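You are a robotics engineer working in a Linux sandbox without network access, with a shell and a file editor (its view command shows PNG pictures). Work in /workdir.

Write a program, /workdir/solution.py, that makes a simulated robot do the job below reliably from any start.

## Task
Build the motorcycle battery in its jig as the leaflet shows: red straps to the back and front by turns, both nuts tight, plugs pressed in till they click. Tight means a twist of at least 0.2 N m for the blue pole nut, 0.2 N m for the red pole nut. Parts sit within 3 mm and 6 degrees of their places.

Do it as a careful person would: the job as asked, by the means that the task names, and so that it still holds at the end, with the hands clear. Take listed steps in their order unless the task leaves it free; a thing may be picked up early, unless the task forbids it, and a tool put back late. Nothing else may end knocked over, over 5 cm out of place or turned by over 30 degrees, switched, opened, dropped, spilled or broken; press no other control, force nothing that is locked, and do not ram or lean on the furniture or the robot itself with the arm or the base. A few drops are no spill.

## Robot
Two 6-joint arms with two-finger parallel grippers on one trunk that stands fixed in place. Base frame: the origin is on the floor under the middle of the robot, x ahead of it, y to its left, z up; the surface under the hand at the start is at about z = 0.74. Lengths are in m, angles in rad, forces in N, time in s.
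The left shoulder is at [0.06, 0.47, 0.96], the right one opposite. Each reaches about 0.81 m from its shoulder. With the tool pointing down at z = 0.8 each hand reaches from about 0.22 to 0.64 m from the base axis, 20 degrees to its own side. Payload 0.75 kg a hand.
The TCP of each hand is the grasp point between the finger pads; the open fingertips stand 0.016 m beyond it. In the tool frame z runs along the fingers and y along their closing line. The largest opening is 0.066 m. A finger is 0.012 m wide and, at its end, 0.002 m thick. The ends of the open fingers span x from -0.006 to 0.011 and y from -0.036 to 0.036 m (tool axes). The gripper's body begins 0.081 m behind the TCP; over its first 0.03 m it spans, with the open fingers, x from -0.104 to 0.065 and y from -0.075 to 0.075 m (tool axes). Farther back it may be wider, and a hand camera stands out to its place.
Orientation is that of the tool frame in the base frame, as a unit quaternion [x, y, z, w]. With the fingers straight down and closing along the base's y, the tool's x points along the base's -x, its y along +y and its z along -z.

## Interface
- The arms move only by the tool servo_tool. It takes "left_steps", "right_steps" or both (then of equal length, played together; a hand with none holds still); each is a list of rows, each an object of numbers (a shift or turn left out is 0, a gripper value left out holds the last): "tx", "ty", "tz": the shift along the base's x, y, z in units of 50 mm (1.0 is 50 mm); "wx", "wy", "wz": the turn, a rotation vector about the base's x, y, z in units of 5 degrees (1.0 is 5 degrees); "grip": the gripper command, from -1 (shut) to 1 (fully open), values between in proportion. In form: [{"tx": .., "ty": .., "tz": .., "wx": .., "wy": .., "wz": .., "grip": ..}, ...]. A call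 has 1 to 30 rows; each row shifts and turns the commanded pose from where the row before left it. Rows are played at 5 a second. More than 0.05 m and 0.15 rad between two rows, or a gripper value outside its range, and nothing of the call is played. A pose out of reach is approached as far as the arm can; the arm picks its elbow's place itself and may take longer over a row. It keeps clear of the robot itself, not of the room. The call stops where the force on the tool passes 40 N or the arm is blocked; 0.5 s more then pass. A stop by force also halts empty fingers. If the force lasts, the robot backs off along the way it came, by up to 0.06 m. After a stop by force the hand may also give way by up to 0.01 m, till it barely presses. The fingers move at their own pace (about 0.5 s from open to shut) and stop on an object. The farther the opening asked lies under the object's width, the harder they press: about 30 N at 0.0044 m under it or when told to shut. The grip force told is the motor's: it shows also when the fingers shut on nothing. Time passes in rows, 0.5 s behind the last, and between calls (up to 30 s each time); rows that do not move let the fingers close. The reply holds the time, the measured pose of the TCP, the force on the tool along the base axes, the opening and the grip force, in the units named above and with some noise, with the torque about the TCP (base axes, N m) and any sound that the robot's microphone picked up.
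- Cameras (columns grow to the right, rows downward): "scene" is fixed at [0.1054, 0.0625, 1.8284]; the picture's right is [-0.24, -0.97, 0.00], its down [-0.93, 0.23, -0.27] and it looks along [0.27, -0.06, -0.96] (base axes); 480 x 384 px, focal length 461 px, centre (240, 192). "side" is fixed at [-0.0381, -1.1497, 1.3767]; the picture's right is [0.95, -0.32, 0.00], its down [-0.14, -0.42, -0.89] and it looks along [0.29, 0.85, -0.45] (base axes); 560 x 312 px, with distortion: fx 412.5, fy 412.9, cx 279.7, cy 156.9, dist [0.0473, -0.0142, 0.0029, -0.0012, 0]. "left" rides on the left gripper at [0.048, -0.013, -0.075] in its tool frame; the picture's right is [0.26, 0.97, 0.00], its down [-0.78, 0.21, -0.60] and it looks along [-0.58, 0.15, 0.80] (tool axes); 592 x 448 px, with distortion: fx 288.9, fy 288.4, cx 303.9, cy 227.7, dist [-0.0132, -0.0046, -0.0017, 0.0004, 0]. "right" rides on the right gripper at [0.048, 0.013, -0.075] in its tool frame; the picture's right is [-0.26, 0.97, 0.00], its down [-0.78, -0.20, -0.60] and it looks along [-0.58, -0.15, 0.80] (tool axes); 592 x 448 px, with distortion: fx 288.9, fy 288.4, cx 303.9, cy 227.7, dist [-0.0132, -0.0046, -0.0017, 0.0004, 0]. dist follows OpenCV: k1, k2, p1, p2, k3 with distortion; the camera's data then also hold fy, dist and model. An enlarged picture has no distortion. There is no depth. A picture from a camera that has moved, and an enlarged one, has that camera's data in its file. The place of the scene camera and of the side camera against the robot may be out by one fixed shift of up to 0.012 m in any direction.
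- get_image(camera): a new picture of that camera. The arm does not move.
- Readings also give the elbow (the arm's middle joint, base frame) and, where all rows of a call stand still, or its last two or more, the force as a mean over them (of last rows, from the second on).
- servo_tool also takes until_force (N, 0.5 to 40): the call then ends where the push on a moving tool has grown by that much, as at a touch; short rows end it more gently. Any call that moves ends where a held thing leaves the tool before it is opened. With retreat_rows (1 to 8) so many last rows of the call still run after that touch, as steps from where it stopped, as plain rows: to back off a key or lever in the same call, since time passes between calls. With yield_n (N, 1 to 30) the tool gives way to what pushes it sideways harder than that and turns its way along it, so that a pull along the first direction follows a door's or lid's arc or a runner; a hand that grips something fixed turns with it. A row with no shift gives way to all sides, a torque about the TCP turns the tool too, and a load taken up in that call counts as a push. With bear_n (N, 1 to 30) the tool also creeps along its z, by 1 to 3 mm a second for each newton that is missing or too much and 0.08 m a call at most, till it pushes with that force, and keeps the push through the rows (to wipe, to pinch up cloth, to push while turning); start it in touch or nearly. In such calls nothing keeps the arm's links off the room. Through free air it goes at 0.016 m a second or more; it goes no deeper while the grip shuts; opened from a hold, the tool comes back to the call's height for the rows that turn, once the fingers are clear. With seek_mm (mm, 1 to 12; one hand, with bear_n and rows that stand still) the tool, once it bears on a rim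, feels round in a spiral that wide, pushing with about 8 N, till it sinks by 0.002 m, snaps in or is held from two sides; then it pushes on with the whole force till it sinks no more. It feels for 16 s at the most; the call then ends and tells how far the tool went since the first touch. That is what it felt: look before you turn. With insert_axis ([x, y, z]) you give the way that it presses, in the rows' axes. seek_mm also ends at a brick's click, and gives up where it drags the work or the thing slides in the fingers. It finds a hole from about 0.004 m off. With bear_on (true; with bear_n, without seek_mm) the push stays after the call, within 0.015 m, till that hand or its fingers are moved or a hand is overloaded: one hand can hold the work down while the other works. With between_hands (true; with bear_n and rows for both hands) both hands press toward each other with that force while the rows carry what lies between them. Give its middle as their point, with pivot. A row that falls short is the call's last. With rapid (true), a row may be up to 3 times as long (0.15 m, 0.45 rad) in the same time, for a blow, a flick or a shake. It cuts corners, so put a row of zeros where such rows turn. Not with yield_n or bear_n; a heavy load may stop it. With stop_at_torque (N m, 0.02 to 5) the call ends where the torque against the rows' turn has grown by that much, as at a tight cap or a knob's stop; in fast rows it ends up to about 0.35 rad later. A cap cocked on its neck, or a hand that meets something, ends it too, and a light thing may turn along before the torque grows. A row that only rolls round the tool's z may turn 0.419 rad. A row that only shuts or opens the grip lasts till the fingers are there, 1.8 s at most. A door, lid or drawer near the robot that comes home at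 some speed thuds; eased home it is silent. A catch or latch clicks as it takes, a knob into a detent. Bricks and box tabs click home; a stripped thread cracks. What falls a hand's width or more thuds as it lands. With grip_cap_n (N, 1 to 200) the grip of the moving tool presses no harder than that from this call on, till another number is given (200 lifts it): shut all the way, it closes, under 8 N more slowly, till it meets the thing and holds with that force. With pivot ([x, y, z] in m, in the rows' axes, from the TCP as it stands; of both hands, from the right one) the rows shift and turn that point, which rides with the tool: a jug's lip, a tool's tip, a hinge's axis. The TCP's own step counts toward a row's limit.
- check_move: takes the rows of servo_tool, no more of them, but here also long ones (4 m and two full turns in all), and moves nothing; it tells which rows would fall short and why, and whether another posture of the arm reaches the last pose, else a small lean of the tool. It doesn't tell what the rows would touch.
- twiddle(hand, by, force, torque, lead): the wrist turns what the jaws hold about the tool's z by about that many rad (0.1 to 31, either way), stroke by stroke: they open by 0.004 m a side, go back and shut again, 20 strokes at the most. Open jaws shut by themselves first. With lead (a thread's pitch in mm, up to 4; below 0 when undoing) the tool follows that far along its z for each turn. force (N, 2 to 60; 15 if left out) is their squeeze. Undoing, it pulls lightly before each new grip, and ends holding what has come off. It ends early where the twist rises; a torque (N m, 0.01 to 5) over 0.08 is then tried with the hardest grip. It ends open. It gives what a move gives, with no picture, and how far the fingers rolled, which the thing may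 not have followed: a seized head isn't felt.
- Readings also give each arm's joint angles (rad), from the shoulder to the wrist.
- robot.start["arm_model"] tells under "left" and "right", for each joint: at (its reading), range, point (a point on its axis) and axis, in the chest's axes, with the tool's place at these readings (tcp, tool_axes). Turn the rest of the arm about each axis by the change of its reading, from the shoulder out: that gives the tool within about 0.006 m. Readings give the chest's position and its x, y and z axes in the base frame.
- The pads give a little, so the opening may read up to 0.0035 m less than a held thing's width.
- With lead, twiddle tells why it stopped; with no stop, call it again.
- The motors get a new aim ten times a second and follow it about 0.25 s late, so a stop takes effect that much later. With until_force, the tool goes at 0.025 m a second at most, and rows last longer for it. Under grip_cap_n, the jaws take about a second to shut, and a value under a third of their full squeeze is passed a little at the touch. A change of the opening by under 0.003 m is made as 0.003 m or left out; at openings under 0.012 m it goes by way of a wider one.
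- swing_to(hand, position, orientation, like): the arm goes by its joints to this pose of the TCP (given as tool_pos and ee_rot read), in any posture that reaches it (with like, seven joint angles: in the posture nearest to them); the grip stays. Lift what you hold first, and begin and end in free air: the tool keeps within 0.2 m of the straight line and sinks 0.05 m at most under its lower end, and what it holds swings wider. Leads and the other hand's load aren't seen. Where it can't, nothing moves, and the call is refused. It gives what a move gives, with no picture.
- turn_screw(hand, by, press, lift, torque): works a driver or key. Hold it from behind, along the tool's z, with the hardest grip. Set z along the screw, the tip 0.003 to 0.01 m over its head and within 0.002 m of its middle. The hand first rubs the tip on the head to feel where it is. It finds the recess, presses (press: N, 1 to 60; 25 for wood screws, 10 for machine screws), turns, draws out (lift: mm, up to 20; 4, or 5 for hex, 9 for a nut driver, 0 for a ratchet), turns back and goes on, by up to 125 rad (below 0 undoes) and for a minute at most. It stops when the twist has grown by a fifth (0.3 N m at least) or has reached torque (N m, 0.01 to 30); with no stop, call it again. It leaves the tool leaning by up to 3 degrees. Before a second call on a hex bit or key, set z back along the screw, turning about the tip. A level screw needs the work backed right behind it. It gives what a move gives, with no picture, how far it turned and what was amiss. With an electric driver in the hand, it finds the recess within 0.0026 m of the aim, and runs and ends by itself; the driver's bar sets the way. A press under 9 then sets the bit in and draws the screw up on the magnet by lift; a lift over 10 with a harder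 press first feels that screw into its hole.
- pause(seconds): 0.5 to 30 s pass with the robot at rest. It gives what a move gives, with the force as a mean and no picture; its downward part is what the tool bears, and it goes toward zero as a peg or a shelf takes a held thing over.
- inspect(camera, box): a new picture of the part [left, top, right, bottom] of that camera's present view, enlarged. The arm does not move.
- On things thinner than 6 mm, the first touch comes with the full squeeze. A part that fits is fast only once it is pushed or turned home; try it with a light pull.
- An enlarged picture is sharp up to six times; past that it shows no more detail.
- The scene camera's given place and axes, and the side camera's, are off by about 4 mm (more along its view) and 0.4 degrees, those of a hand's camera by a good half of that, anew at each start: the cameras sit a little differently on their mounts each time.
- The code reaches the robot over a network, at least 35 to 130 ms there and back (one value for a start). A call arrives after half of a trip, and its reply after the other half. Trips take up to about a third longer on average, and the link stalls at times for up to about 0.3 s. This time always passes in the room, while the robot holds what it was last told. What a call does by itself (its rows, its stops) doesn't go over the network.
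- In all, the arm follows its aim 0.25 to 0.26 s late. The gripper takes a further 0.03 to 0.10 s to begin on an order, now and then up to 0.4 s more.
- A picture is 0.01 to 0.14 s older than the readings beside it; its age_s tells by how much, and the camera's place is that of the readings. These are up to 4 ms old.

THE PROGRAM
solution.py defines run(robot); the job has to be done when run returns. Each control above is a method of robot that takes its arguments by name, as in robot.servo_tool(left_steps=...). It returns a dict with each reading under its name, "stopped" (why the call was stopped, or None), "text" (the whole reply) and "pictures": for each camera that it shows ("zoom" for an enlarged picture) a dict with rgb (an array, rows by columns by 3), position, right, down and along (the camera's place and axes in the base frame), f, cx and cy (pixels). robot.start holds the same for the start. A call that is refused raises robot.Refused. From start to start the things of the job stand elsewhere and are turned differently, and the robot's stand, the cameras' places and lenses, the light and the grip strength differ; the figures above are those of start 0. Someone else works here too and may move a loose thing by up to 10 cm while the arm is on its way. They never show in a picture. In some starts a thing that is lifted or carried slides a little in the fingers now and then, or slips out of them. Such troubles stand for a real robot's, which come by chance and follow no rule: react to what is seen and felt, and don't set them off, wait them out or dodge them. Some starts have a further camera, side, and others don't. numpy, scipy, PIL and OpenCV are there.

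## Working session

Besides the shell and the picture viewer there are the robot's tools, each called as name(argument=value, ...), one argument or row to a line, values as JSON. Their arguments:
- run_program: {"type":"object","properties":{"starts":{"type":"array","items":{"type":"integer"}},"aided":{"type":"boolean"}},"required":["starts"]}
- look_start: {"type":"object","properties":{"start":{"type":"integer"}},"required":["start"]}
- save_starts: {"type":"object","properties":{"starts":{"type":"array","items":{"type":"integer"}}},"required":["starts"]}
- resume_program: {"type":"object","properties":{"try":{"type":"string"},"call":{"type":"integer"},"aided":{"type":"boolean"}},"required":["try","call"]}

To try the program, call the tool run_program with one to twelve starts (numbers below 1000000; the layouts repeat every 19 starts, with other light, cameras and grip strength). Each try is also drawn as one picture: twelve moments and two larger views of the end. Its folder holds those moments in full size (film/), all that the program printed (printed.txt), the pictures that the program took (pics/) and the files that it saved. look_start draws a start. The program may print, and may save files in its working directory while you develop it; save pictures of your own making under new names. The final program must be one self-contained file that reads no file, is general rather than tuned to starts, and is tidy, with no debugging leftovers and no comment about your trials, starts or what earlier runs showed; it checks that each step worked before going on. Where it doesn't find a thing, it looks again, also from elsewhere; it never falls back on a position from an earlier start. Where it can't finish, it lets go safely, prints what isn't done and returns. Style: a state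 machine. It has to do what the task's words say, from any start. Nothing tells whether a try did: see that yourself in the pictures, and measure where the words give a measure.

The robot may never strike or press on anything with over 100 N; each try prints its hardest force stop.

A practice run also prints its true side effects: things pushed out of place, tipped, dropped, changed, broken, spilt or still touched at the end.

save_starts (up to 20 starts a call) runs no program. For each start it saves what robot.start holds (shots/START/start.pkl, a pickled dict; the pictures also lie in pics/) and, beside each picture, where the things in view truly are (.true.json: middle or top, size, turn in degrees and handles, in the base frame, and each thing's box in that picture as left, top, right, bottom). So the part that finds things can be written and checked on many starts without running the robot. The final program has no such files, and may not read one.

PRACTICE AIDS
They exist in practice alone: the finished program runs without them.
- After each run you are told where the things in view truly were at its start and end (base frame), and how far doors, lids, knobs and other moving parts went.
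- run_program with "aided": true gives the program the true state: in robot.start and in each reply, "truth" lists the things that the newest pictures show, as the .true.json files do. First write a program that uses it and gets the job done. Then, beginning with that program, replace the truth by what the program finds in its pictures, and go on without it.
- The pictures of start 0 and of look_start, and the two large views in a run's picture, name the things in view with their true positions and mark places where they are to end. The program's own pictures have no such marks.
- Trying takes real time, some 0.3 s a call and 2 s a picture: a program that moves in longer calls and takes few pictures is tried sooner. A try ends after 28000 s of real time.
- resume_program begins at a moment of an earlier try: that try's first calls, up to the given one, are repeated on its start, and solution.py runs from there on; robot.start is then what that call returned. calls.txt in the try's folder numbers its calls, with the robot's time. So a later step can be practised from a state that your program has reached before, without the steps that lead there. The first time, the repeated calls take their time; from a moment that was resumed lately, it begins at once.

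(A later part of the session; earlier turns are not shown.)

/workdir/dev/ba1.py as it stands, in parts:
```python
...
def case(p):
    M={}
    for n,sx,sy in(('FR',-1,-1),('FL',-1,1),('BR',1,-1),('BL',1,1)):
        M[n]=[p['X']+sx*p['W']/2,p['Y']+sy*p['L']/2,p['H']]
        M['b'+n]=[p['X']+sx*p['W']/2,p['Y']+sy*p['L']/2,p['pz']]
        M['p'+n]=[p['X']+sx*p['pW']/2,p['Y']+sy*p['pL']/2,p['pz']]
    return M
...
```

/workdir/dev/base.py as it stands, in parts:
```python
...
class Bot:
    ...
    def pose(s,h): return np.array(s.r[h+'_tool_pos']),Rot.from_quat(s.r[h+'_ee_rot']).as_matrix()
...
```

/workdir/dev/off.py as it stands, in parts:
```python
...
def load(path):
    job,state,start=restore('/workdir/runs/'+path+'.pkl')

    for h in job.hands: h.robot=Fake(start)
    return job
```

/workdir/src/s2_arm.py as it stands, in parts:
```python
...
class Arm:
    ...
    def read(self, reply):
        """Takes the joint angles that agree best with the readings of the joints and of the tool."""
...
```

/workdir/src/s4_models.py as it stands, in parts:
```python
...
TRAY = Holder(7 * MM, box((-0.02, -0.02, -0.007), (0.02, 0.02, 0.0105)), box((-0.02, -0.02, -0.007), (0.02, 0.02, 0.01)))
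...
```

```bash
cd /workdir; cat dev/w.py dev/skip.py dev/x31.py dev/x32.py dev/ed.py dev/show.sh dev/off.py dev/hem.py dev/dry3.py
```

```text
# ---- dev only
import resource, pickle, time, sys, re, glob, traceback
np.set_printoptions(precision=4, suppress=True, linewidth=200)
REC=[]; NPIC=[0]; LOG=[None]; JOB=[None]
def note(*a):
    if LOG[0]: LOG[0].f.write('# '+' '.join(map(str,a))+'\n'); LOG[0].f.flush()
def mmdeg(d): return np.r_[np.round(d[:3]*1000,1),np.round(d[3:]/DEG,1)]
def draw(view,shape,pose):
    im=np.uint8(view.image*255); rows=shape.rows[view.showing(shape,pose)]
    for p in view.pixels(apply(pose,rows[:,:3])): cv2.circle(im,tuple(np.int32(np.round(p*16))),14,(255,0,255),-1,cv2.LINE_AA,4)
    return im
def short(t):
    for a,b in(('the force on the tool changed by as much as was asked','force'),("; the commanded pose now lies on the row's line, as far along as the tool got",''),(r' \((left|right) hand\)',''),('; the commanded pose is now the measured one','')): t=re.sub(a,b,t)
    return t[:400]
class Logged:
    def __init__(s,robot): s.r=robot; s.start=robot.start; s.Refused=robot.Refused; s.f=open('log.txt','w'); s.n=0; s.last=None; LOG[0]=s
    def __getattr__(s,name):
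        def call(**k):
            s.n+=1
            rep=getattr(s.r,name)(**k)
            if 'truth' in rep and rep.get('pictures'): s.last=rep['truth']
            h='left' if 'left_steps' in k or k.get('hand')=='left' else 'right'
            kk=' '.join('%s=%s'%(a[:7],b) for a,b in k.items() if not a.endswith('_steps') and a!='pivot')
            if h+'_steps' in k:
                rows=k[h+'_steps']; tot=[sum(r.get(a,0) for r in rows)*m for a,m in zip(('tx','ty','tz','wx','wy','wz'),(50,50,50,5,5,5))]
                kk+=' g%.2f'%rows[0]['grip'] if 'grip' in rows[0] else ' %dx%s'%(len(rows),np.round(tot,1).tolist())
                extra=short(' '.join(l for l in rep['text'].split('\n') if not l.startswith(('left_','right_','time_s','chest')) and 'joints allow' not in l))
                s.f.write('%d %.0f %s %s | %s F%s T%s o%.1f | %s | q%s\n'%(s.n,rep['time_s'],h[0],kk,np.round(np.array(rep[h+'_tool_pos'])*1000,1).tolist(),rep[h+'_contact_force'],rep[h+'_torque'][2],rep[h+'_opening']*1000,extra,rep[h+'_joint angles']))
                if 'thud' in extra or 'crack' in extra or 'out of reach' in extra or 'blocked' in extra or '40' in extra: print('  !',s.n,extra[:150])
            s.f.flush()
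            return rep
        return call
NAMES={MINUS:'minus end group',PLAIN:'small plate group',PLUS:'plus end group',COVER:'small battery cover',SEAL:'post seal',BUSH:'terminal bush',BLUE_NUT:'blue pole nut',RED_NUT:'red pole nut',PLUG:'filler plug'}
def true_of(kind,pose):
    T=[t for t in LOG[0].last or [] if t['name']==NAMES[kind]]; m=apply(pose,kind.middle)
    if not T: return ''
    t=min(T,key=lambda t:np.linalg.norm(t['centre']-m)); return 'true %s tilt %s off %s'%(t['centre'],t['tilt'],np.round((m-t['centre'])*1000))
_search=View.search
def _logged_search(view,shape,poses,covariance,*a,**k):
    fit=_search(view,shape,poses,covariance,*a,**k)
    f=sys._getframe(1); who=f.f_code.co_name
    while who in('<genexpr>','refind'): f=f.f_back; who=f.f_code.co_name
    if who=='explanations' or who in('sight_case','find_fingers') and fit.score>0.5: 
        if who!='explanations': note(who,'%.2f'%fit.score,mmdeg(difference(fit.pose,poses[0])))
        return fit
    kind=([q for q in KINDS if shape in(q.shape,q.supplied)]+[None])[0]
    NPIC[0]+=1; t='%03d %s %s %.2f %d'%(NPIC[0],who,kind.name if kind else '',fit.score,max(fit.evidence,-99))
    note(t,mmdeg(difference(fit.pose,poses[0])),true_of(kind,fit.pose) if kind else '')
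    im=draw(view,shape,fit.pose); cv2.putText(im,t,(4,18),0,0.7,(0,0,0),4); cv2.putText(im,t,(4,18),0,0.7,(255,255,0),2)
    cv2.imwrite('f%03d.jpg'%NPIC[0],im[...,::-1],[1,80])
    if not hasattr(view,'jpg'): view.jpg=cv2.imencode('.jpg',np.uint8(view.image*255+.5),[1,97,cv2.IMWRITE_JPEG_SAMPLING_FACTOR,cv2.IMWRITE_JPEG_SAMPLING_FACTOR_444])[1]
    hand=JOB[0].move.arm if JOB[0] and JOB[0].move and JOB[0].move.arm else None
    REC.append(dict(tag=t,jpg=view.jpg,focal=view.focal,centre=view.centre,camera=view.camera,tool=hand and hand.tool(),opening=hand and hand.opening,expected=poses[0],covariance=covariance,pose=fit.pose))
    return fit
View.search=_logged_search
def _wrap(cls,name,show):
    old=getattr(cls,name)
    def new(self,*a,**k):
        r=old(self,*a,**k); note(name,show(self,r,*a)); return r
    setattr(cls,name,new)
_wrap(Hand,'tap',lambda s,r,t,st,i:'%s aim %s entry %.1f'%(np.round(r*1000,1),np.round((t-JOB[0].target)[:2,3]*1000,1),st.entry*1000))
_wrap(Hand,'push_home',lambda s,r,*a:'%.1f %s'%(r*1000,s.clicked))
_wrap(Hand,'push_till_click',lambda s,r,t:'%.1f %s'%(s.offset(t)[2]*1000,s.clicked))
_wrap(Hand,'reach_down',lambda s,r,t:'%s %s'%(r,np.round(s.offset(t)*1000,1)))
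_wrap(Hand,'screw_on',lambda s,r,n,l,a,b,h:'%s lean %d %.1f..%.1f h %.1f'%(r,l/DEG,a,b,h*1000))
class Saver(pickle.Pickler):
    def persistent_id(s,o): return 'robot' if isinstance(o,Logged) else o.name if isinstance(o,Kind) else None
    def reducer_override(s,o):
        if isinstance(o,type) and o.__module__ not in sys.modules or isinstance(o,type) and globals().get(o.__name__) is o and o.__name__ in('Job','Hand','SceneCamera','Table','Part','Step','Move','State'): return eval,('0#'+o.__name__,)
        return NotImplemented
class Loader(pickle.Unpickler):
    def persistent_load(s,i): return LOG[0] if i=='robot' else [k for k in KINDS if k.name==i][0]
    def find_class(s,m,n): return (lambda t:globals()[t[2:]]) if n=='eval' else super().find_class(m,n)
def checkpoint(job,state):
    r=LOG[0]; start=dict(r.start,pictures={h:dict(p,rgb=np.broadcast_to(np.uint8(0),p['rgb'].shape).shape) for h,p in r.start['pictures'].items()})
    with open('ck%04d.pkl'%r.n,'wb') as f: Saver(f).dump((r.n,start,job,state.name))
def restore(path):
    n,start,job,name=Loader(open(path,'rb')).load()
    for p in start['pictures'].values(): p['rgb']=np.zeros(p['rgb'],np.uint8)
    if LOG[0]: LOG[0].n=n; LOG[0].start=start
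    return job,State[name],start
RESUME=None; STOP=None
def run(robot):
    robot=Logged(robot); t0=time.time(); counts=Counter()
    job,state=restore(RESUME)[:2] if RESUME else (Job(robot),State.FIND_FIXTURES); JOB[0]=job
    try:
        while state is not State.END:
            if state in(State.CHOOSE,State.SURVEY,State.TIGHTEN,State.FIT,State.CALIBRATE): checkpoint(job,state)
            if STOP and STOP(job,state): break
            note('==',robot.n,state.name,job.steps[0].name if job.steps else '','%.0fs cpu %.0f %dMB'%(time.time()-t0,time.process_time(),resource.getrusage(0).ru_maxrss/1024)); was=state; counts[state.name]+=1
            try: state=getattr(job,state.name.lower())()
            except (Lost,Blocked) as e: note('raised',repr(e)); state=State.LOST if isinstance(e,Lost) else State.BLOCKED
            if was is State.CHOOSE and state is State.PICK: m=job.move; note('move',m.arm.name,'lean %d cost %.1f'%(m.lean/DEG,m.cost),m.last,m.part.pose[:3,3],m.target[:3,3])
            if was is State.CALIBRATE:
                for a in job.hands: note(a.name,len(a.sightings),'rms',np.round(np.std([difference(c,a.camera(q)) for q,c,_ in a.sightings],0)*1000,2),np.round(a.lens[:3,3]*1000,1))
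            if was is State.SURVEY: note('missing',{k.name:n for k,n in job.missing().items()})
    finally:
        pickle.dump(dict(rec=REC),open('data.pkl','wb')); print(dict(counts),'%.0f s'%(time.time()-t0))
_setback=Job.setback
def _logged_setback(s,what,state): note('SETBACK',what); print(LOG[0].n,end=' '); return _setback(s,what,state)
Job.setback=_logged_setback
INJECT=None; DICE=np.random.default_rng()
_close_on=Hand.close_on; _servo=Hand.servo
def _inj_close(s,part,*a):
    ok=_close_on(s,part,*a); s.budget=INJECT(JOB[0],part) if ok and INJECT else None
    return ok
def _inj_servo(s,rows,**k):
    if s.part is not None and getattr(s,'budget',None) is not None:
        for i,r in enumerate(rows):
            s.budget-=0.05*np.linalg.norm([r.get(a,0) for a in('tx','ty','tz')])
            if s.budget<0:
                s.budget=None; rows=[dict(r) for r in rows[:i+2]]; rows[i]['grip']=min(1,2*(s.opening+0.005)/MAX_OPENING-1)
                _servo(s,rows,**k); _servo(s,[{'grip':-1}]); s.lag=np.zeros(6)
                note('DROP',s.part.kind.name,np.round(s.held_pose()[:3,3]-JOB[0].table.case[:3,3],3)); print('drop',np.round(s.held_pose()[:3,3]-JOB[0].table.case[:3,3],3),end=' '); raise Lost
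    return _servo(s,rows,**k)
Hand.close_on=_inj_close; Hand.servo=_inj_servo
_lost=Job.lost
def _logged_lost(job):
    hand,part=job.move.arm,job.move.part; r=_lost(job); p=part.pose[:3,3]
    v=look(job.scene,p*(1,1,0)+np.array([(-.16,-.16,.74),(.16,.16,.74),(-.16,.16,.74),(.16,-.16,.74)])); NPIC[0]+=1
    cv2.imwrite('f%03d.jpg'%NPIC[0],np.uint8(v.image*255)[...,::-1]); T=[t for t in LOG[0].last or [] if t['name']==NAMES[part.kind]]
    T=sorted(T,key=lambda t:(t['tilt']<3,np.linalg.norm((t['centre']-p)[:2])))[:1]
    text='lost f%d '%NPIC[0]+' '.join('%s tilt %s'%(np.round(t['centre']-job.table.case[:3,3],3),t['tilt']) for t in T); note(text); print(text,end=' ')
    return r
Job.lost=_logged_lost

_choose=Job.choose
def choose(job):
    if job.steps and job.setbacks>job.SETBACKS: print('SKIP'); note('SKIP'); job.steps.pop(0); job.setbacks=0; return State.CHOOSE
    return _choose(job)
Job.choose=choose
_survey_poses=survey_poses
survey_poses=lambda arms,table,*a: itertools.islice(_survey_poses(arms,table,*a),14 if table.pockets is None else 5)
Job.SETBACKS=6

def INJECT(job,part):
    if getattr(job.steps[0],'name',0) in DONE: return None
    DONE.add(job.steps[0].name); return DICE.uniform(0.06,0.45)
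DONE=set(); Job.SETBACKS=4
STOP=lambda job,state: job.steps and job.steps[0].kind is COVER
_missing=Job.missing
Job.missing=lambda s: Counter({k:n for k,n in _missing(s).items() if k in GROUPS or s.table.pockets is None})
_choose=Job.choose
def choose(job):
    if job.setbacks>job.SETBACKS: print('SKIP'); job.steps.pop(0); job.setbacks=0; return State.CHOOSE
    return _choose(job)
Job.choose=choose
_survey_poses=survey_poses
survey_poses=lambda arms,table,*a: itertools.islice(_survey_poses(arms,table,*a),14 if table.pockets is None else 4)

def INJECT(job,part):
    if job.steps[0].name in DONE or not part.kind.round: return None
    DONE.add(job.steps[0].name)
    if DICE.random()>0.35: return None
    return DICE.uniform(0.008,0.03) if DICE.random()<0.3 else DICE.uniform(0.03,0.33)
DONE=set()
def sub(f,a,b,n=1):
    p='/workdir/src/'+[x for x in __import__('os').listdir('/workdir/src') if x.startswith(f)][0]; t=open(p).read()
    assert t.count(a)>=1,(f,a)
    assert n==0 or t.count(a)==n,(f,a,t.count(a))
    open(p,'w').write(t.replace(a,b))
def between(f,a,b,new):
    p='/workdir/src/'+[x for x in __import__('os').listdir('/workdir/src') if x.startswith(f)][0]; t=open(p).read()
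    assert t.count(a)==1,(f,a,t.count(a)); i=t.index(a); j=t.index(b,i+len(a)) if b else len(t)
    open(p,'w').write(t[:i]+new+t[j:])
show () 
{ 
    awk -v a=$2 -v b=$3 '$1+0>=a && $1+0<=b && $1!="#"' runs/$1/log.txt | sed 's/| q\[.*//; s/, /,/g' | cut -c1-200
}
notes () 
{ 
    grep '^#' runs/$1/log.txt | grep -v ' scan \|sight_case\|find_fingers' | awk -v a=$2 -v b=$3 '$2=="=="{on=($3>=a && $3<=b)} on' | sed 's/  */ /g; s/^# //' | cut -c1-150
}
exec(open('/workdir/dev/w.py').read().replace('# ---- dev only','exec(open("/workdir/dev/lib.py").read())'))
def load(path):
    job,state,start=restore('/workdir/runs/'+path+'.pkl')

    for h in job.hands: h.robot=Fake(start)
    return job
__name__='x'; exec(open('/workdir/dev/dry.py').read())
from scipy.optimize import minimize
BODY=[Solid([(x*MM,y*MM,z*MM) for x,y in((20,76),(-20,76),(20,-76),(-20,-76),(32,10),(32,-10),(-32,10),(-32,-10)) for z in(-112,-80)]),box((0.02,-0.024,-0.112),(0.066,0.024,-0.071)),HAND_BODY[2],HAND_BODY[3]]
for n,at in ((17,(0.576,0.071)),(4,(0.569,0.173)),(4,(0.564,0.119)),(8,(0.632,0.009)),(8,(0.656,0.198)),(16,(0.627,-0.054)),(3,(0.565,0.091))):
  job=ideal(n); T=job.table
  for cover in (1,0):
    pts=np.r_[T.fixed,apply(T.case@COVER_SEAT,COVER.cloud)] if cover else T.fixed
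    pts=pts[np.linalg.norm(pts[:,:2]-at,axis=1)<0.25]
    def margins(arm,x):
        yaw,lean,roll,shift=x; tool=frame((*at,TABLE))@BUSH.grip.grasp(yaw,0,lean)
        tip=apply(tool,FINGERTIP); level=tool[:3,1]; tool=moved(turned_about(tip,rot(np.cross(level,UP)*roll))@tool,level*shift)
        op=0.017+0.010+2*abs(shift); tool=raised(tool,max(0,abs(np.sin(roll))*op/2-0.002))
        q=arm.joints_for(tool); reach=min(0.602-arm.stretch(tool),(1.21-q[1])*0.14,(2.95-abs(q[5]))*.05,(q[4]-0.25)*.05)
        fs=finger_solids(op)
        return reach,clearance(tool,BODY,pts)-0.002,clearance(tool,fs,pts),0.0075-(apply(tool,FINGERTIP)[2]-TABLE-0.005*abs(np.sin(lean))+abs(np.sin(roll))*(0.0085+shift*np.sign(roll)*0)),apply(tool,HAND_CLOUD[HAND_CLOUD[:,2]<-.06])[:,2].min()-TABLE
    for name,rl,sl in(('plain',0,0),('roll',0.2,0),('shift',0,0.018),('both',0.2,0.018)):
        best=(-1,); R=np.random.default_rng(0); hi=np.array([np.pi,1.0,rl,sl])
        for arm in job.hands:
            X=R.uniform(-hi,hi,(500,4)); X=[x for x in X if arm.stretch(frame((*at,TABLE))@BUSH.grip.grasp(x[0],0,x[1]))<0.64]; S=[min(margins(arm,x)) for x in X]
            for k in np.argsort(S)[::-1][:3]:
                x,s=X[k],S[k]
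                for it in range(120):
                    y=np.clip(x+R.normal(size=4)*np.array([.15,.08,.04,.004])*(1-it/140),-hi*(2,1,1,1),hi*(2,1,1,1)); t=min(margins(arm,y))
                    if t>s: x,s=y,t
                if s>best[0]: best=(s,arm.name,np.round(x*(57,57,57,1000)),np.round(np.array(margins(arm,x))*1000,1))
        print(n,at,'cover' if cover else 'open',name,'%.1f'%(best[0]*1000),*best[1:],flush=True)
    if n not in(4,17): break
__name__='x'; exec(open('/workdir/dev/dry.py').read())
for n in map(int,sys.argv[1:]):
    job=ideal(n); t=time.time(); out=dry(job).split()
    print(n,' '.join(o.split('(')[0] for o in out if 'NONE' in o or '>' in o or '[' in o or '/' in o and float(re.findall(r'/([0-9.]+)',o)[0])>4.5),'%.0fs'%(time.time()-t),flush=True)
```

```bash
cd /workdir; ls runs | tr '\n' ' '; echo; cat runs/03[01]*/log.txt runs/02[5-9]*/log.txt | grep '^# [0-9]* check' | sed 's/^# [0-9]* check //; s/ [-0-9]* \[.*//' | awk '{s=$NF; $NF=""; a[$0]=a[$0]" "s} END{for(k in a) print k":"a[k]}' | python3 -c "
import sys
for l in sys.stdin:
    k,v=l.split(':'); v=sorted(map(float,v.split())); print(k,len(v),v[:8],v[len(v)//2],v[-1])
"; for k in pick inspect_hold find_nut; do echo $k; cat runs/03[01]*/log.txt | grep "^# [0-9]* $k" | sed "s/^# [0-9]* $k //; s/ [-0-9]* \[.*//" | awk '{s=$NF; $NF=""; a[$0]=a[$0]" "s} END{for(k in a) print k":"a[k]}' | python3 -c "
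import sys
for l in sys.stdin:
    k,v=l.split(':'); v=sorted(map(float,v.split())); print(' ',k,len(v),v[:10],v[len(v)//2],v[-1])
"; done; grep '^# ==' runs/031_start4/log.txt | tail -1; cat dev/dry.py; cat dev/lib.py
```

```text
002_start8 003_start16 004_start0 005_start0 006_start0 006_start11 006_start15 006_start6 007_start6 008_start0 008_start6 009_start0 009_start11 009_start6 010_start6 011_start6 012_start0 012_start15 012_start6 012_start8 013_start15 014_start0 014_start3 015_start0 015_start1 015_start16 016_start16 016_start2 017_start1 017_start2 017_start5 018_start1 019_start1 020_start1 021_start1 022_start1 023_start1 024_start1 025_start1 026_start1 027_start0 027_start1 027_start8 028_start1 028_start14 028_start16 028_start3 028_start4 028_start7 028_start8 028_start9 029_start16 029_start19 029_start2 029_start20 029_start8 030_start0 030_start1 030_start3 030_start9 031_start14 031_start16 031_start17 031_start3 031_start4 031_start8 
blue nut  9 [0.06, 0.63, 0.72, 0.87, 0.91, 0.91, 0.92, 0.96] 0.91 0.96
bush  16 [0.31, 0.56, 0.63, 0.63, 0.66, 0.66, 0.68, 0.68] 0.71 0.83
cover  9 [0.72, 0.78, 0.78, 0.8, 0.84, 0.85, 0.9, 0.91] 0.84 0.93
plate group  54 [0.48, 0.48, 0.5, 0.5, 0.51, 0.51, 0.51, 0.54] 0.65 0.86
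plus end group  12 [0.5, 0.56, 0.62, 0.63, 0.66, 0.68, 0.68, 0.68] 0.68 0.74
plug  48 [0.58, 0.6, 0.6, 0.62, 0.62, 0.62, 0.62, 0.63] 0.72 0.86
red nut  8 [0.52, 0.73, 0.75, 0.82, 0.86, 0.87, 0.91, 0.92] 0.86 0.92
seal  20 [0.64, 0.7, 0.73, 0.74, 0.74, 0.74, 0.75, 0.75] 0.77 0.83
minus end group  13 [0.59, 0.61, 0.62, 0.65, 0.66, 0.68, 0.69, 0.69] 0.69 0.73
pick
  blue nut  16 [0.91, 0.91, 0.92, 0.92, 0.93, 0.93, 0.95, 0.95, 0.96, 0.96] 0.96 0.98
  bush  50 [0.53, 0.67, 0.7, 0.77, 0.78, 0.78, 0.79, 0.79, 0.79, 0.81] 0.93 0.96
  cover  22 [0.63, 0.64, 0.7, 0.71, 0.8, 0.81, 0.81, 0.81, 0.83, 0.83] 0.83 0.93
  plate group  132 [0.21, 0.22, 0.41, 0.42, 0.42, 0.43, 0.44, 0.44, 0.44, 0.45] 0.54 0.77
  plus end group  24 [0.56, 0.56, 0.57, 0.58, 0.59, 0.6, 0.6, 0.61, 0.61, 0.61] 0.62 0.69
  plug  168 [0.0, 0.0, 0.23, 0.27, 0.27, 0.28, 0.32, 0.33, 0.34, 0.34] 0.79 0.93
  red nut  14 [0.92, 0.92, 0.93, 0.93, 0.93, 0.94, 0.94, 0.96, 0.96, 0.96] 0.96 0.98
  seal  36 [0.87, 0.88, 0.91, 0.92, 0.92, 0.93, 0.94, 0.94, 0.94, 0.95] 0.96 0.99
  minus end group  24 [0.55, 0.56, 0.56, 0.58, 0.58, 0.59, 0.59, 0.59, 0.6, 0.6] 0.61 0.68
inspect_hold
  blue nut  15 [0.75, 0.77, 0.77, 0.87, 0.88, 0.88, 0.89, 0.89, 0.9, 0.9] 0.89 0.97
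  bush  10 [0.72, 0.82, 0.84, 0.88, 0.89, 0.89, 0.91, 0.96, 0.96, 0.97] 0.89 0.97
  cover  12 [0.57, 0.7, 0.7, 0.78, 0.8, 0.81, 0.81, 0.82, 0.82, 0.82] 0.81 0.88
  plate group  43 [0.1, 0.23, 0.32, 0.43, 0.47, 0.47, 0.48, 0.49, 0.49, 0.49] 0.52 0.62
  plus end group  9 [0.47, 0.48, 0.49, 0.49, 0.5, 0.5, 0.51, 0.55, 0.58] 0.5 0.58
  plug  54 [0.5, 0.56, 0.63, 0.65, 0.65, 0.66, 0.66, 0.67, 0.68, 0.69] 0.73 0.86
  red nut  12 [0.89, 0.89, 0.9, 0.9, 0.91, 0.91, 0.91, 0.91, 0.93, 0.94] 0.91 0.96
  seal  18 [0.49, 0.49, 0.5, 0.55, 0.56, 0.56, 0.57, 0.57, 0.58, 0.58] 0.58 0.89
  minus end group  8 [0.51, 0.52, 0.53, 0.53, 0.54, 0.55, 0.57, 0.62] 0.54 0.62
find_nut
  blue nut  13 [0.79, 0.82, 0.85, 0.86, 0.86, 0.86, 0.86, 0.87, 0.95, 0.95] 0.86 0.95
  red nut  12 [0.8, 0.8, 0.82, 0.82, 0.83, 0.83, 0.86, 0.87, 0.9, 0.9] 0.86 0.95
# == 931 FINISH  1555s cpu 229 245MB
"""offline: plans all moves for a layout from the true places, with ideal arms"""
exec(open('/workdir/dev/off.py').read())
INV={v:k for k,v in NAMES.items()}
def ideal(n):
    start=start_of(n); job=Job(Fake(start)); things={}
    for f in glob.glob(f'/workdir/shots/{n}/pics/*.true.json'):
        for t in json.load(open(f))['things']: things[(t['name'],tuple(t['centre']))]=t
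    case=true_case(n); T=job.table=Table(case,moved(case,(0.3,0,0)))
    for t in things.values():
        k=INV.get(t['name'])
        if k is None or k is PLUG: continue
        P=frame(t['centre'],rot_z((t['yaw']+90)*DEG))@frame(-k.middle); T.parts.append(Part(k,P,k.holder is not None))
    X,Y=LAY[n%19]
    for x,y in itertools.product((-.096,-.06,-.024),(-.313,-.347)): T.parts.append(Part(PLUG,frame((X+x,Y+y,TABLE+.007)),True))
    T.place_holders(); job.steps=leaflet_steps(-1 if case[1,3]>0 else 1)
    return job
def dry(job,quiet=False):
    T=job.table; out=[]
    while job.steps:
        t=time.time(); step=job.steps[0]
        parts=[p for p in T.parts if p.kind is step.kind and not p.fitted]
        if not parts: job.steps.pop(0); continue
        m=plan(T,job.hands,parts,job.goal(parts[0]))
        if m.arm is None: out.append(step.name[:5]+':NONE'); m=m._replace(part=parts[0],last=True)
        else:
            h=m.arm; sup=m.part.supplied; h.part,h.hold=m.part,inverse(m.grasp); h.q=h.joints_for(hover(h,m.part.pose@m.reach,0.042 if sup and m.part.kind in GROUPS else 0.028,h.foot())); d=''
            h.play=lambda path,*a,**k: setattr(h,'q',path[-1])
            if sup and m.part.kind in GROUPS: q=h.q; h.draw_out(T); d='' if h.q is not q else '!'
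            r=low_route(h,T,hover(h,m.target@m.grasp,step.entry+0.028 if m.last else 0.04,h.foot()))
            if r:
                F=np.array([apply(x,h.foot()) for x in r]); ds=np.linalg.norm(np.diff(F,axis=0),axis=1); hi=ds[F[1:,2]>TABLE+0.075].sum()
            out.append('%s:%s%d/%.1f%s%s%s'%(step.name[:5].strip(),h.name[0],m.lean/DEG,m.cost,'' if m.last else '>',d,'(%d/%d)'%(hi*100,ds.sum()*100) if r else '(HIGH)')); h.part=None
        m.part.supplied=False
        if m.last:
            job.move=m; job.step_done()
            if step.kind in NUTS: s=best_stroke(T,job.hands,m.part); out.append('[%s]'%(s and '%s%d,%d'%(s[0].name[0],s[1]/DEG,(s[2]-s[3])/DEG)))
        else: m.part.pose=m.target
    return ' '.join(out)
if __name__=='__main__':
    for n in map(int,sys.argv[1:]): t=time.time(); print(n,LAY[n],dry(ideal(n)),'%.0fs'%(time.time()-t),flush=True)
"""dev: loads the sources into this namespace"""
import glob,pickle,json,sys,time,os
for _f in sorted(glob.glob('/workdir/src/s[0-9]*.py')): exec(compile(open(_f).read(),_f,'exec'))
np.set_printoptions(precision=4,suppress=True,linewidth=200)
class Fake:
    def __init__(s,start): s.start=start
def start_of(n): return pickle.load(open(f'/workdir/shots/{n}/start.pkl','rb'))
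def draw(view,shape,pose,im=None,colour=(255,0,255),k=1):
    if im is None:
        im=np.uint8(view.image*255)
        if k!=1: im=cv2.resize(im,None,fx=k,fy=k,interpolation=cv2.INTER_CUBIC)
    rows=shape.rows[view.showing(shape,pose)]
    for p in view.pixels(apply(pose,rows[:,:3])): cv2.circle(im,tuple(np.int32(np.round(((p+.5)*k-.5)*16))),16,colour,-1,cv2.LINE_AA,4)
    return im
def sheet(tiles,n,path):
    H=max(t.shape[0] for t in tiles); W=max(t.shape[1] for t in tiles)
    tiles=[np.pad(t,((0,H-t.shape[0]),(0,W-t.shape[1]),(0,0))) for t in tiles]
    while len(tiles)%n: tiles.append(tiles[0]*0)
    cv2.imwrite(path,np.vstack([np.hstack(tiles[i:i+n]) for i in range(0,len(tiles),n)])[...,::-1])
def refine(build,p,free,items,reaches=(6,4,3,2,2),sig=0.003,quiet=False):
    "items: [view,pose,expected,covariance]; poses are updated in place"
    p=dict(p); p0=dict(p)
    for reach in reaches:
        sh=build(p); Hs=np.eye(len(free))/sig**2; gs=Hs@np.array([p0[k]-p[k] for k in free]); keep=[]; tot=[]
        alts=[build({**p,k:p[k]+1e-5}) for k in free]
        for it in items:
            v,T,T0,C=it[:4]; ok=v.showing(sh,T); E=sh.rows[ok]
            if len(E)<10: keep.append(None); continue
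            u,n=v.normals(E,T); d,w=v.match(u,n,E[:,9].astype(int),reach); J=v.jacobian(E,T,n)
            Jp=np.array([((a.rows[ok,:3]-E[:,:3])*J[:,:3]).sum(1)/1e-5 for a in alts]).T
            ww=0.3*w/(1+(d/(reach*0.6))**2)**2; P=np.linalg.inv(C)
            A=np.linalg.inv(J.T@(J*ww[:,None])+P); B=J.T@(Jp*ww[:,None]); a=J.T@(ww*d)-P@untwist(inverse(T0)@T)
            Hs+=Jp.T@(Jp*ww[:,None])-B.T@A@B; gs+=Jp.T@(ww*d)-B.T@A@a; keep.append((A,B,a)); tot.append(np.mean(w*np.exp(-d**2)))
        x=np.linalg.solve(Hs,gs)
        for k,dx in zip(free,x): p[k]+=dx
        for it,kk in zip(items,keep):
            if kk: it[1]=it[1]@twist(kk[0]@(kk[2]-kk[1]@x))
    if not quiet: print('score %.2f'%np.mean(tot),' '.join('%s=%.2f(%.2f)'%(k,p[k]*1000,s*1000) for k,s in zip(free,np.sqrt(np.diag(np.linalg.inv(Hs))))))
    return p
LAY={0:(.39,0),1:(.39,.1),2:(.39,.05),3:(.44,0),4:(.44,.15),5:(.39,0),6:(.39,.05),7:(.39,.1),8:(.54,.1),9:(.44,.05),10:(.39,.1),11:(.44,0),12:(.44,0),13:(.44,0),14:(.49,.1),15:(.39,-.1),16:(.49,0),17:(.44,.1),18:(.44,.05)}
def true_case(n): X,Y=LAY[n%19]; return frame((X+.02,.04+Y,TABLE))
def V(r):
    v=View.__new__(View); rgb=r['rgb'] if 'rgb' in r else cv2.imdecode(r['jpg'],1); v.image=rgb.astype(np.float32)/255; v.focal=r['focal']; v.centre=r['centre']; v.camera=r['camera']; v.size=np.array(rgb.shape[1::-1]); v.blockers=[]; v.known_slopes={}; return v
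```

```bash
cd /workdir; . dev/show.sh; for r in 17 16; do echo "--- $r"; grep -n 'DROP\|SETBACK\|^# lost\|SKIP' runs/031_start$r/log.txt | cut -c1-120 | tail -22; done; grep '^# ==' runs/031_start17/log.txt | tail -32 | cut -c1-60 | tr '\n' ';'
```

```text
--- 17
882:# SETBACK the fingers missed the part
903:# SETBACK the fingers missed the part
913:# SETBACK the hand did not get there
934:# SETBACK the fingers missed the part
949:# SETBACK the fingers missed the part
963:# SETBACK the fingers missed the part
977:# SETBACK the fingers missed the part
979:# SKIP
1291:# SETBACK the part is not where it was
1423:# DROP plug [-0.113 -0.267  0.023]
1428:# SETBACK the part slipped from the fingers
1429:# lost f484 [-0.139 -0.261  0.009] tilt 90
1522:# DROP plug [-0.118 -0.354  0.064]
1527:# SETBACK the part slipped from the fingers
1528:# lost f503 [-0.123 -0.358  0.019] tilt 0
1551:# SETBACK the part is not where it was
1574:# SETBACK the part is not where it was
1607:# SETBACK the fingers missed the part
1617:# SETBACK the part needs another hold
1678:# DROP plug [-0.12  -0.343  0.031]
1683:# SETBACK the part slipped from the fingers
1684:# lost f543 [ 0.014 -0.038  0.139] tilt 0
--- 16
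818:# SETBACK the fingers missed the part
838:# DROP bush [ 0.116 -0.1    0.007]
843:# SETBACK the part slipped from the fingers
844:# lost f342 [ 0.115 -0.093  0.004] tilt 0
865:# SETBACK no way to move the part
920:# SETBACK the part slipped from the fingers
921:# lost f379 [ 0.102 -0.097  0.004] tilt 0
1120:# SETBACK the fingers slipped off
1121:# lost f406 [-0.019  0.057  0.153] tilt 2
1357:# DROP plug [-0.033 -0.211  0.032]
1362:# SETBACK the part slipped from the fingers
1363:# lost f424 [-0.082 -0.289  0.012] tilt 180
1458:# DROP plug [-0.027 -0.196  0.034]
1463:# SETBACK the part slipped from the fingers
1464:# lost f445 [-0.082 -0.289  0.012] tilt 180
1583:# DROP plug [-0.141 -0.261  0.028]
1588:# SETBACK the part slipped from the fingers
1589:# lost f509 [-0.157 -0.263  0.008] tilt 90
1771:# SETBACK no such part is in sight
1831:# SETBACK no such part is in sight
1912:# SETBACK the part is not where it was
2059:# SKIP
# == 948 CHOOSE plug in cell 2 1639s cpu 292 343MB;# == 948 PICK plug in cell 2 1655s cpu 305 343MB;# == 963 LOST plug in cell 2 1670s cpu 305 343MB;# == 966 SURVEY plug in cell 2 1671s cpu 305 343MB;# == 971 CHOOSE plug in cell 2 1678s cpu 308 351MB;# == 971 PICK plug in cell 2 1680s cpu 309 351MB;# == 976 SURVEY plug in cell 2 1686s cpu 310 351MB;# == 981 CHOOSE plug in cell 2 1694s cpu 312 351MB;# == 981 PICK plug in cell 2 1696s cpu 314 351MB;# == 986 SURVEY plug in cell 2 1702s cpu 314 351MB;# == 991 CHOOSE plug in cell 2 1710s cpu 316 351MB;# == 991 PICK plug in cell 2 1712s cpu 318 351MB;# == 1005 CHOOSE plug in cell 2 1722s cpu 318 351MB;# == 1005 PICK plug in cell 2 1724s cpu 320 351MB;# == 1010 CHOOSE plug in cell 2 1729s cpu 320 351MB;# == 1010 PICK plug in cell 2 1731s cpu 322 351MB;# == 1025 FIT plug in cell 2 1740s cpu 322 351MB;# ==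 1039 CHECK plug in cell 2 1764s cpu 322 351MB;# == 1040 CHOOSE plug in cell 1 1765s cpu 323 351MB;# == 1040 PICK plug in cell 1 1769s cpu 327 351MB;# == 1053 SET_DOWN plug in cell 1 1778s cpu 327 351MB;# == 1055 LOST plug in cell 1 1779s cpu 327 351MB;# == 1058 SURVEY plug in cell 1 1781s cpu 327 351MB;# == 1075 CHOOSE plug in cell 1 1807s cpu 337 351MB;# == 1075 PICK plug in cell 1 1814s cpu 341 351MB;# == 1084 SET_DOWN plug in cell 1 1823s cpu 341 351MB;# == 1090 CHOOSE plug in cell 1 1829s cpu 342 351MB;# == 1090 PICK plug in cell 1 1831s cpu 343 351MB;# == 1105 FIT plug in cell 1 1842s cpu 343 351MB;# == 1116 CHECK plug in cell 1 1856s cpu 344 351MB;# == 1117 CHOOSE  1856s cpu 344 351MB;# == 1117 FINISH  1856s cpu 344 351MB;
```

```bash
cd /workdir; . dev/show.sh; grep '^#' runs/031_start17/log.txt | awk '$2=="=="{on=($3>=963 && $3<=1010)} on' | sed 's/  */ /g; s/^# //' | cut -c1-150; cat dev/fs.py; python3 dev/fs.py 4 0.5 031_start17:503,505,508,509,516,523,524,527
```

```text
== 963 LOST plug in cell 2 1670s cpu 305 343MB
SETBACK the part slipped from the fingers
lost f503 [-0.123 -0.358 0.019] tilt 0
== 966 SURVEY plug in cell 2 1671s cpu 305 343MB
504 scan plug 0.70 23 [-0.1 0.4 0.2 0.2 -0.1 -0. ] true [0.344, -0.214, 0.759] tilt 0 off [ 8. 3. -7.]
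505 scan plug 0.79 29 [ 0.1 1.1 2.3 1.1 -0.6 -0. ] true [0.344, -0.214, 0.759] tilt 0 off [ 8. 3. -5.]
506 scan plug 0.18 -7 [-0.9 0.4 -0. -0. 0. 2.4] true [0.344, -0.214, 0.759] tilt 0 off [ 9. 5. -10.]
507 scan plug 0.18 -7 [-0.5 0.6 0.5 2. -0.6 1.9] true [0.344, -0.214, 0.759] tilt 0 off [ 10. 6. -10.]
508 scan plug 0.27 -1 [ 0.5 0.1 0. 0. -0. -0. ] true [0.344, -0.214, 0.759] tilt 0 off [ 8. 0. -7.]
509 scan plug 0.49 11 [-0.2 -0.1 4.2 4.6 -1.1 -0. ] true [0.344, -0.214, 0.759] tilt 0 off [ 8. 1. -3.]
510 scan bush 0.32 2 [-1. -2.2 0. -0. 0. 0. ] true [0.576, 0.071, 0.744] tilt 0 off [-224. -286. 1.]
511 scan bush 0.34 4 [ 0.3 -1. 5. 0.3 -2.1 0. ] true [0.576, 0.071, 0.744] tilt 0 off [-223. -285. 5.]
missing {}
== 971 CHOOSE plug in cell 2 1678s cpu 308 351MB
move left lean 45 cost 5.0 True [ 0.3522 -0.2112 0.7403] [0.488 0.1783 0.8661]
== 971 PICK plug in cell 2 1680s cpu 309 351MB
512 pick plug 0.35 3 [ 0.5 -1.6 3.9 -0.1 -0.1 -0. ] true [0.344, -0.214, 0.759] tilt 0 off [ 9. 1. -3.]
513 pick plug 0.63 23 [-0.3 -0.1 5.1 -0.1 0.2 0. ] true [0.344, -0.214, 0.759] tilt 0 off [ 8. 3. -2.]
SETBACK the part is not where it was
== 976 SURVEY plug in cell 2 1686s cpu 310 351MB
514 scan plug 0.70 24 [-0.7 -0.3 0.2 0.1 0.2 -0. ] true [0.344, -0.214, 0.759] tilt 0 off [10. 4. -7.]
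515 scan plug 0.81 30 [-1.6 -0.3 2.5 -0.1 1.1 -0. ] true [0.344, -0.214, 0.759] tilt 0 off [ 9. 4. -4.]
516 scan plug 0.20 -6 [ 0.7 -2.2 0. -0. 0. -1.2] true [0.344, -0.214, 0.759] tilt 0 off [ 9. 2. -10.]
517 scan plug 0.21 -5 [ 0.6 -2.4 0.7 0. 1.6 -0.7] true [0.344, -0.214, 0.759] tilt 0 off [ 9. 2. -10.]
518 scan plug 0.26 -2 [-0.1 -0.6 0. -0. 0. 0. ] true [0.344, -0.214, 0.759] tilt 0 off [13. 3. -7.]
519 scan plug 0.59 19 [ 1.2 -0.6 2.3 0.7 8.5 -0. ] true [0.344, -0.214, 0.759] tilt 0 off [13. 4. -5.]
520 scan bush 0.30 0 [ 1.6 -1. -0. -0. -0. 0. ] true [0.576, 0.071, 0.744] tilt 0 off [-217. -282. 1.]
521 scan bush 0.37 7 [ 1.7 -1. 1. -0.6 -3.9 0. ] true [0.576, 0.071, 0.744] tilt 0 off [-217. -282. 2.]
missing {}
== 981 CHOOSE plug in cell 2 1694s cpu 312 351MB
move left lean 45 cost 4.9 True [ 0.3537 -0.2101 0.7403] [0.488 0.1783 0.8661]
== 981 PICK plug in cell 2 1696s cpu 314 351MB
522 pick plug 0.33 2 [-1. -2.6 3.7 -0.1 -0.1 0. ] true [0.344, -0.214, 0.759] tilt 0 off [ 9. 1. -3.]
523 pick plug 0.64 25 [-2. -0.5 5.2 0.7 0.4 -0. ] true [0.344, -0.214, 0.759] tilt 0 off [ 8. 3. -1.]
SETBACK the part is not where it was
== 986 SURVEY plug in cell 2 1702s cpu 314 351MB
524 scan plug 0.74 26 [-0.3 -0.1 0.2 0.1 -0.1 0. ] true [0.344, -0.214, 0.759] tilt 0 off [ 7. 4. -7.]
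525 scan plug 0.80 30 [ 0.1 0.2 2. 0.9 -0.7 0. ] true [0.344, -0.214, 0.759] tilt 0 off [ 7. 4. -5.]
526 scan bush 0.33 2 [-1.9 -1.8 0.1 -0. -0. 0. ] true [0.576, 0.071, 0.744] tilt 0 off [-227. -283. 1.]
527 scan bush 0.38 7 [-1.4 -1.6 5.3 -2.1 -1.6 0. ] true [0.576, 0.071, 0.744] tilt 0 off [-227. -282. 6.]
528 scan plug 0.16 -9 [ 0.3 -0.9 0. 0. -0. -1.6] true [0.344, -0.214, 0.759] tilt 0 off [ 10. 4. -10.]
529 scan plug 0.17 -9 [ 0.4 -0.9 0.5 0.3 -1.2 -1.8] true [0.344, -0.214, 0.759] tilt 0 off [ 10. 4. -10.]
530 scan bush 0.18 -12 [ 0.3 0.5 -0. -0. -0. -2.4] true [0.576, 0.071, 0.744] tilt 0 off [-223. -283. 4.]
531 scan bush 0.21 -8 [ 0.4 0.4 -0.3 -0.9 -1.4 -2.2] true [0.576, 0.071, 0.744] tilt 0 off [-223. -283. 4.]
missing {}
== 991 CHOOSE plug in cell 2 1710s cpu 316 351MB
move left lean 45 cost 4.8 True [ 0.3508 -0.2102 0.7403] [0.488 0.1783 0.8661]
== 991 PICK plug in cell 2 1712s cpu 318 351MB
532 pick plug 0.34 3 [ 1.9 -2.1 4.2 -0.1 -0.1 -0. ] true [0.344, -0.214, 0.759] tilt 0 off [ 9. 2. -3.]
533 pick plug 0.53 16 [ 1.7 -2.3 5.3 -5.2 -1.8 -0. ] true [0.344, -0.214, 0.759] tilt 0 off [ 8. 3. -1.]
reach_down False [ 1.6 -0.1 7.5]
SETBACK the fingers missed the part
== 1005 CHOOSE plug in cell 2 1722s cpu 318 351MB
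move left lean -40 cost 4.6 True [ 0.3526 -0.2124 0.7456] [0.488 0.1783 0.8661]
== 1005 PICK plug in cell 2 1724s cpu 320 351MB
534 pick plug 0.62 19 [ 1. 0.5 -0.3 -0.1 -0. -0. ] true [0.344, -0.214, 0.759] tilt 0 off [ 9. 3. -2.]
535 pick plug 0.78 28 [ 0.2 2.7 -0.6 6. 2.2 0. ] true [0.344, -0.214, 0.759] tilt 0 off [ 9. 4. -2.]
SETBACK the part needs another hold
== 1010 CHOOSE plug in cell 2 1729s cpu 320 351MB
move left lean -45 cost 5.0 True [ 0.3527 -0.2098 0.745 ] [0.488 0.1783 0.8661]
== 1010 PICK plug in cell 2 1731s cpu 322 351MB
536 pick plug 0.82 31 [ 0.1 0.2 0. -0. 0. 0. ] true [0.344, -0.214, 0.759] tilt 0 off [ 9. 4. -2.]
537 pick plug 0.83 31 [-0. 0.2 -0.2 0.1 0.3 0. ] true [0.344, -0.214, 0.759] tilt 0 off [ 9. 4. -2.]
reach_down True [-1.8 0.4 -1.2]
import sys,cv2,numpy as np
# fs.py cols scale run:idx,idx run:idx..
n=int(sys.argv[1]); k=float(sys.argv[2]); T=[]
for a in sys.argv[3:]:
    run,idx=a.split(':')
    for i in idx.split(','):
        rng=range(int(i.split('-')[0]),int(i.split('-')[-1])+1)
        for j in rng:
            im=cv2.imread('/workdir/runs/%s/f%03d.jpg'%(run,j))
            if im is not None: T.append(cv2.resize(im,(int(592*k),int(448*k)),interpolation=cv2.INTER_AREA))
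while len(T)%n: T.append(T[0]*0)
cv2.imwrite('/workdir/pics/s.png',np.vstack([np.hstack(T[i:i+n]) for i in range(0,len(T),n)]))
```

View /workdir/pics/s.png

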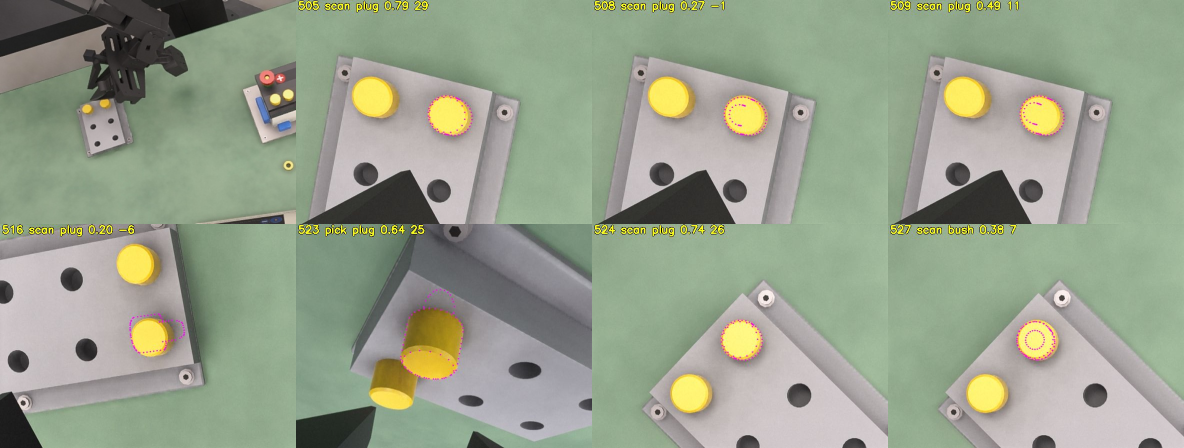

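```bash
cd /workdir; cat > /tmp/a.py <<'E'
exec(open('/workdir/dev/off.py').read())
job=load('031_start17/ck0966'); T=job.table
print(T.case[:3,3]); print([np.round(f*1000).tolist() for h,f in T.pockets if h is TRAY or h.height==TRAY.height]); print([h is TRAY for h,f in T.pockets])
import glob
f=sorted(glob.glob('/workdir/runs/031_start17/ck*.pkl'))[2]; job=load(f[14:-4]); print(f)
for p in job.table.parts: print(p.kind.name,p.supplied,np.round(p.pose[:3,3]*1000))
E
python3 /tmp/a.py; grep '^#' runs/031_start17/log.txt | awk '$2=="=="{on=($3<100)} on' | grep 'scan plug' | sed 's/  */ /g; s/^# //' | cut -c1-150 | awk '$4>0.5'
```

```text
[0.4672 0.1439 0.74  ]
[[422.0, -244.0, 747.0], [350.0, -245.0, 747.0], [386.0, -244.0, 747.0]]
[False, False, False, False, False, False, False, False, False]
/workdir/runs/031_start17/ck0132.pkl
red nut False [ 435. -148.  740.]
cover False [ 539. -158.  739.]
blue nut False [386. -59. 740.]
bush False [452. -50. 739.]
seal False [ 304. -149.  740.]
seal False [ 371. -116.  740.]
plug False [ 424. -216.  770.]
plug True [ 422. -244.  747.]
plug False [ 386. -216.  770.]
plug False [ 348. -216.  770.]
plug True [ 350. -245.  747.]
plug True [ 386. -245.  747.]
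plate group True [444. 440. 746.]
plus end group True [444. 477. 746.]
plate group True [445. 370. 746.]
bush False [583.  76. 740.]
plate group True [447. 512. 746.]
plate group True [447. 334. 746.]
minus end group True [446. 406. 746.]
083 scan plug 0.64 20 [-1.1 -0.8 -0.3 -0.1 0. -0. ] true [0.416, -0.213, 0.759] tilt 0 off [ 6. 3. -0.]
084 scan plug 0.78 28 [-1.1 -1.7 -3.3 0.5 0.8 -0. ] true [0.416, -0.213, 0.759] tilt 0 off [ 6. 2. -3.]
088 scan plug 0.64 22 [-1.3 0.5 6.2 4.7 1.7 0. ] true [0.416, -0.213, 0.759] tilt 0 off [ 7. -2. -1.]
091 scan plug 0.65 21 [-1.2 -0.8 -0.2 -0. 0.1 -0. ] true [0.416, -0.213, 0.759] tilt 0 off [ 6. -31. -0.]
092 scan plug 0.80 29 [-1.1 -2.1 -3.5 0.6 0.7 -0. ] true [0.416, -0.213, 0.759] tilt 0 off [ 6. -33. -4.]
094 scan plug 0.55 16 [-2. 2.3 7.1 2.2 0.3 0. ] true [0.416, -0.213, 0.759] tilt 0 off [ 7. -36. 0.]
099 scan plug 0.66 21 [-1.3 -1.1 -0.3 -0.1 0. -0. ] true [0.38, -0.213, 0.759] tilt 0 off [ 6. 2. -0.]
100 scan plug 0.80 29 [-1.5 -2. -3.3 0.7 0.3 0. ] true [0.38, -0.213, 0.759] tilt 0 off [ 6. 1. -3.]
104 scan plug 0.65 22 [-1.4 -0.3 5.8 5.4 0.1 -0. ] true [0.38, -0.213, 0.759] tilt 0 off [ 6. -2. -1.]
107 scan plug 0.65 21 [-1.2 -1.2 -0.3 -0. 0. -0. ] true [0.344, -0.213, 0.759] tilt 0 off [ 6. 2. -0.]
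108 scan plug 0.79 29 [-1.5 -1.9 -2.5 0.4 0.1 0. ] true [0.344, -0.213, 0.759] tilt 0 off [ 6. 1. -2.]
112 scan plug 0.65 22 [-0.7 0.2 6.4 4.4 -1.5 -0. ] true [0.344, -0.213, 0.759] tilt 0 off [ 5. -2. -1.]
115 scan plug 0.70 23 [-1.3 -1.1 -0.2 0. 0. -0. ] true [0.344, -0.213, 0.759] tilt 0 off [ 6. -32. -0.]
116 scan plug 0.82 31 [-1.7 -2.3 -3.2 0.6 0.2 -0. ] true [0.344, -0.213, 0.759] tilt 0 off [ 6. -33. -3.]
118 scan plug 0.55 15 [-0.2 2.3 7.5 2.2 -0. 0. ] true [0.344, -0.213, 0.759] tilt 0 off [ 5. -37. 1.]
123 scan plug 0.68 22 [-1.6 -1.2 -0.2 0. 0. -0. ] true [0.38, -0.213, 0.759] tilt 0 off [ 6. -32. -0.]
124 scan plug 0.80 30 [-1.7 -2.3 -3.3 0.7 0.5 -0. ] true [0.38, -0.213, 0.759] tilt 0 off [ 6. -33. -3.]
126 scan plug 0.55 15 [-1.2 2.1 6.6 1.9 0.7 0. ] true [0.38, -0.213, 0.759] tilt 0 off [ 6. -37. -0.]
```

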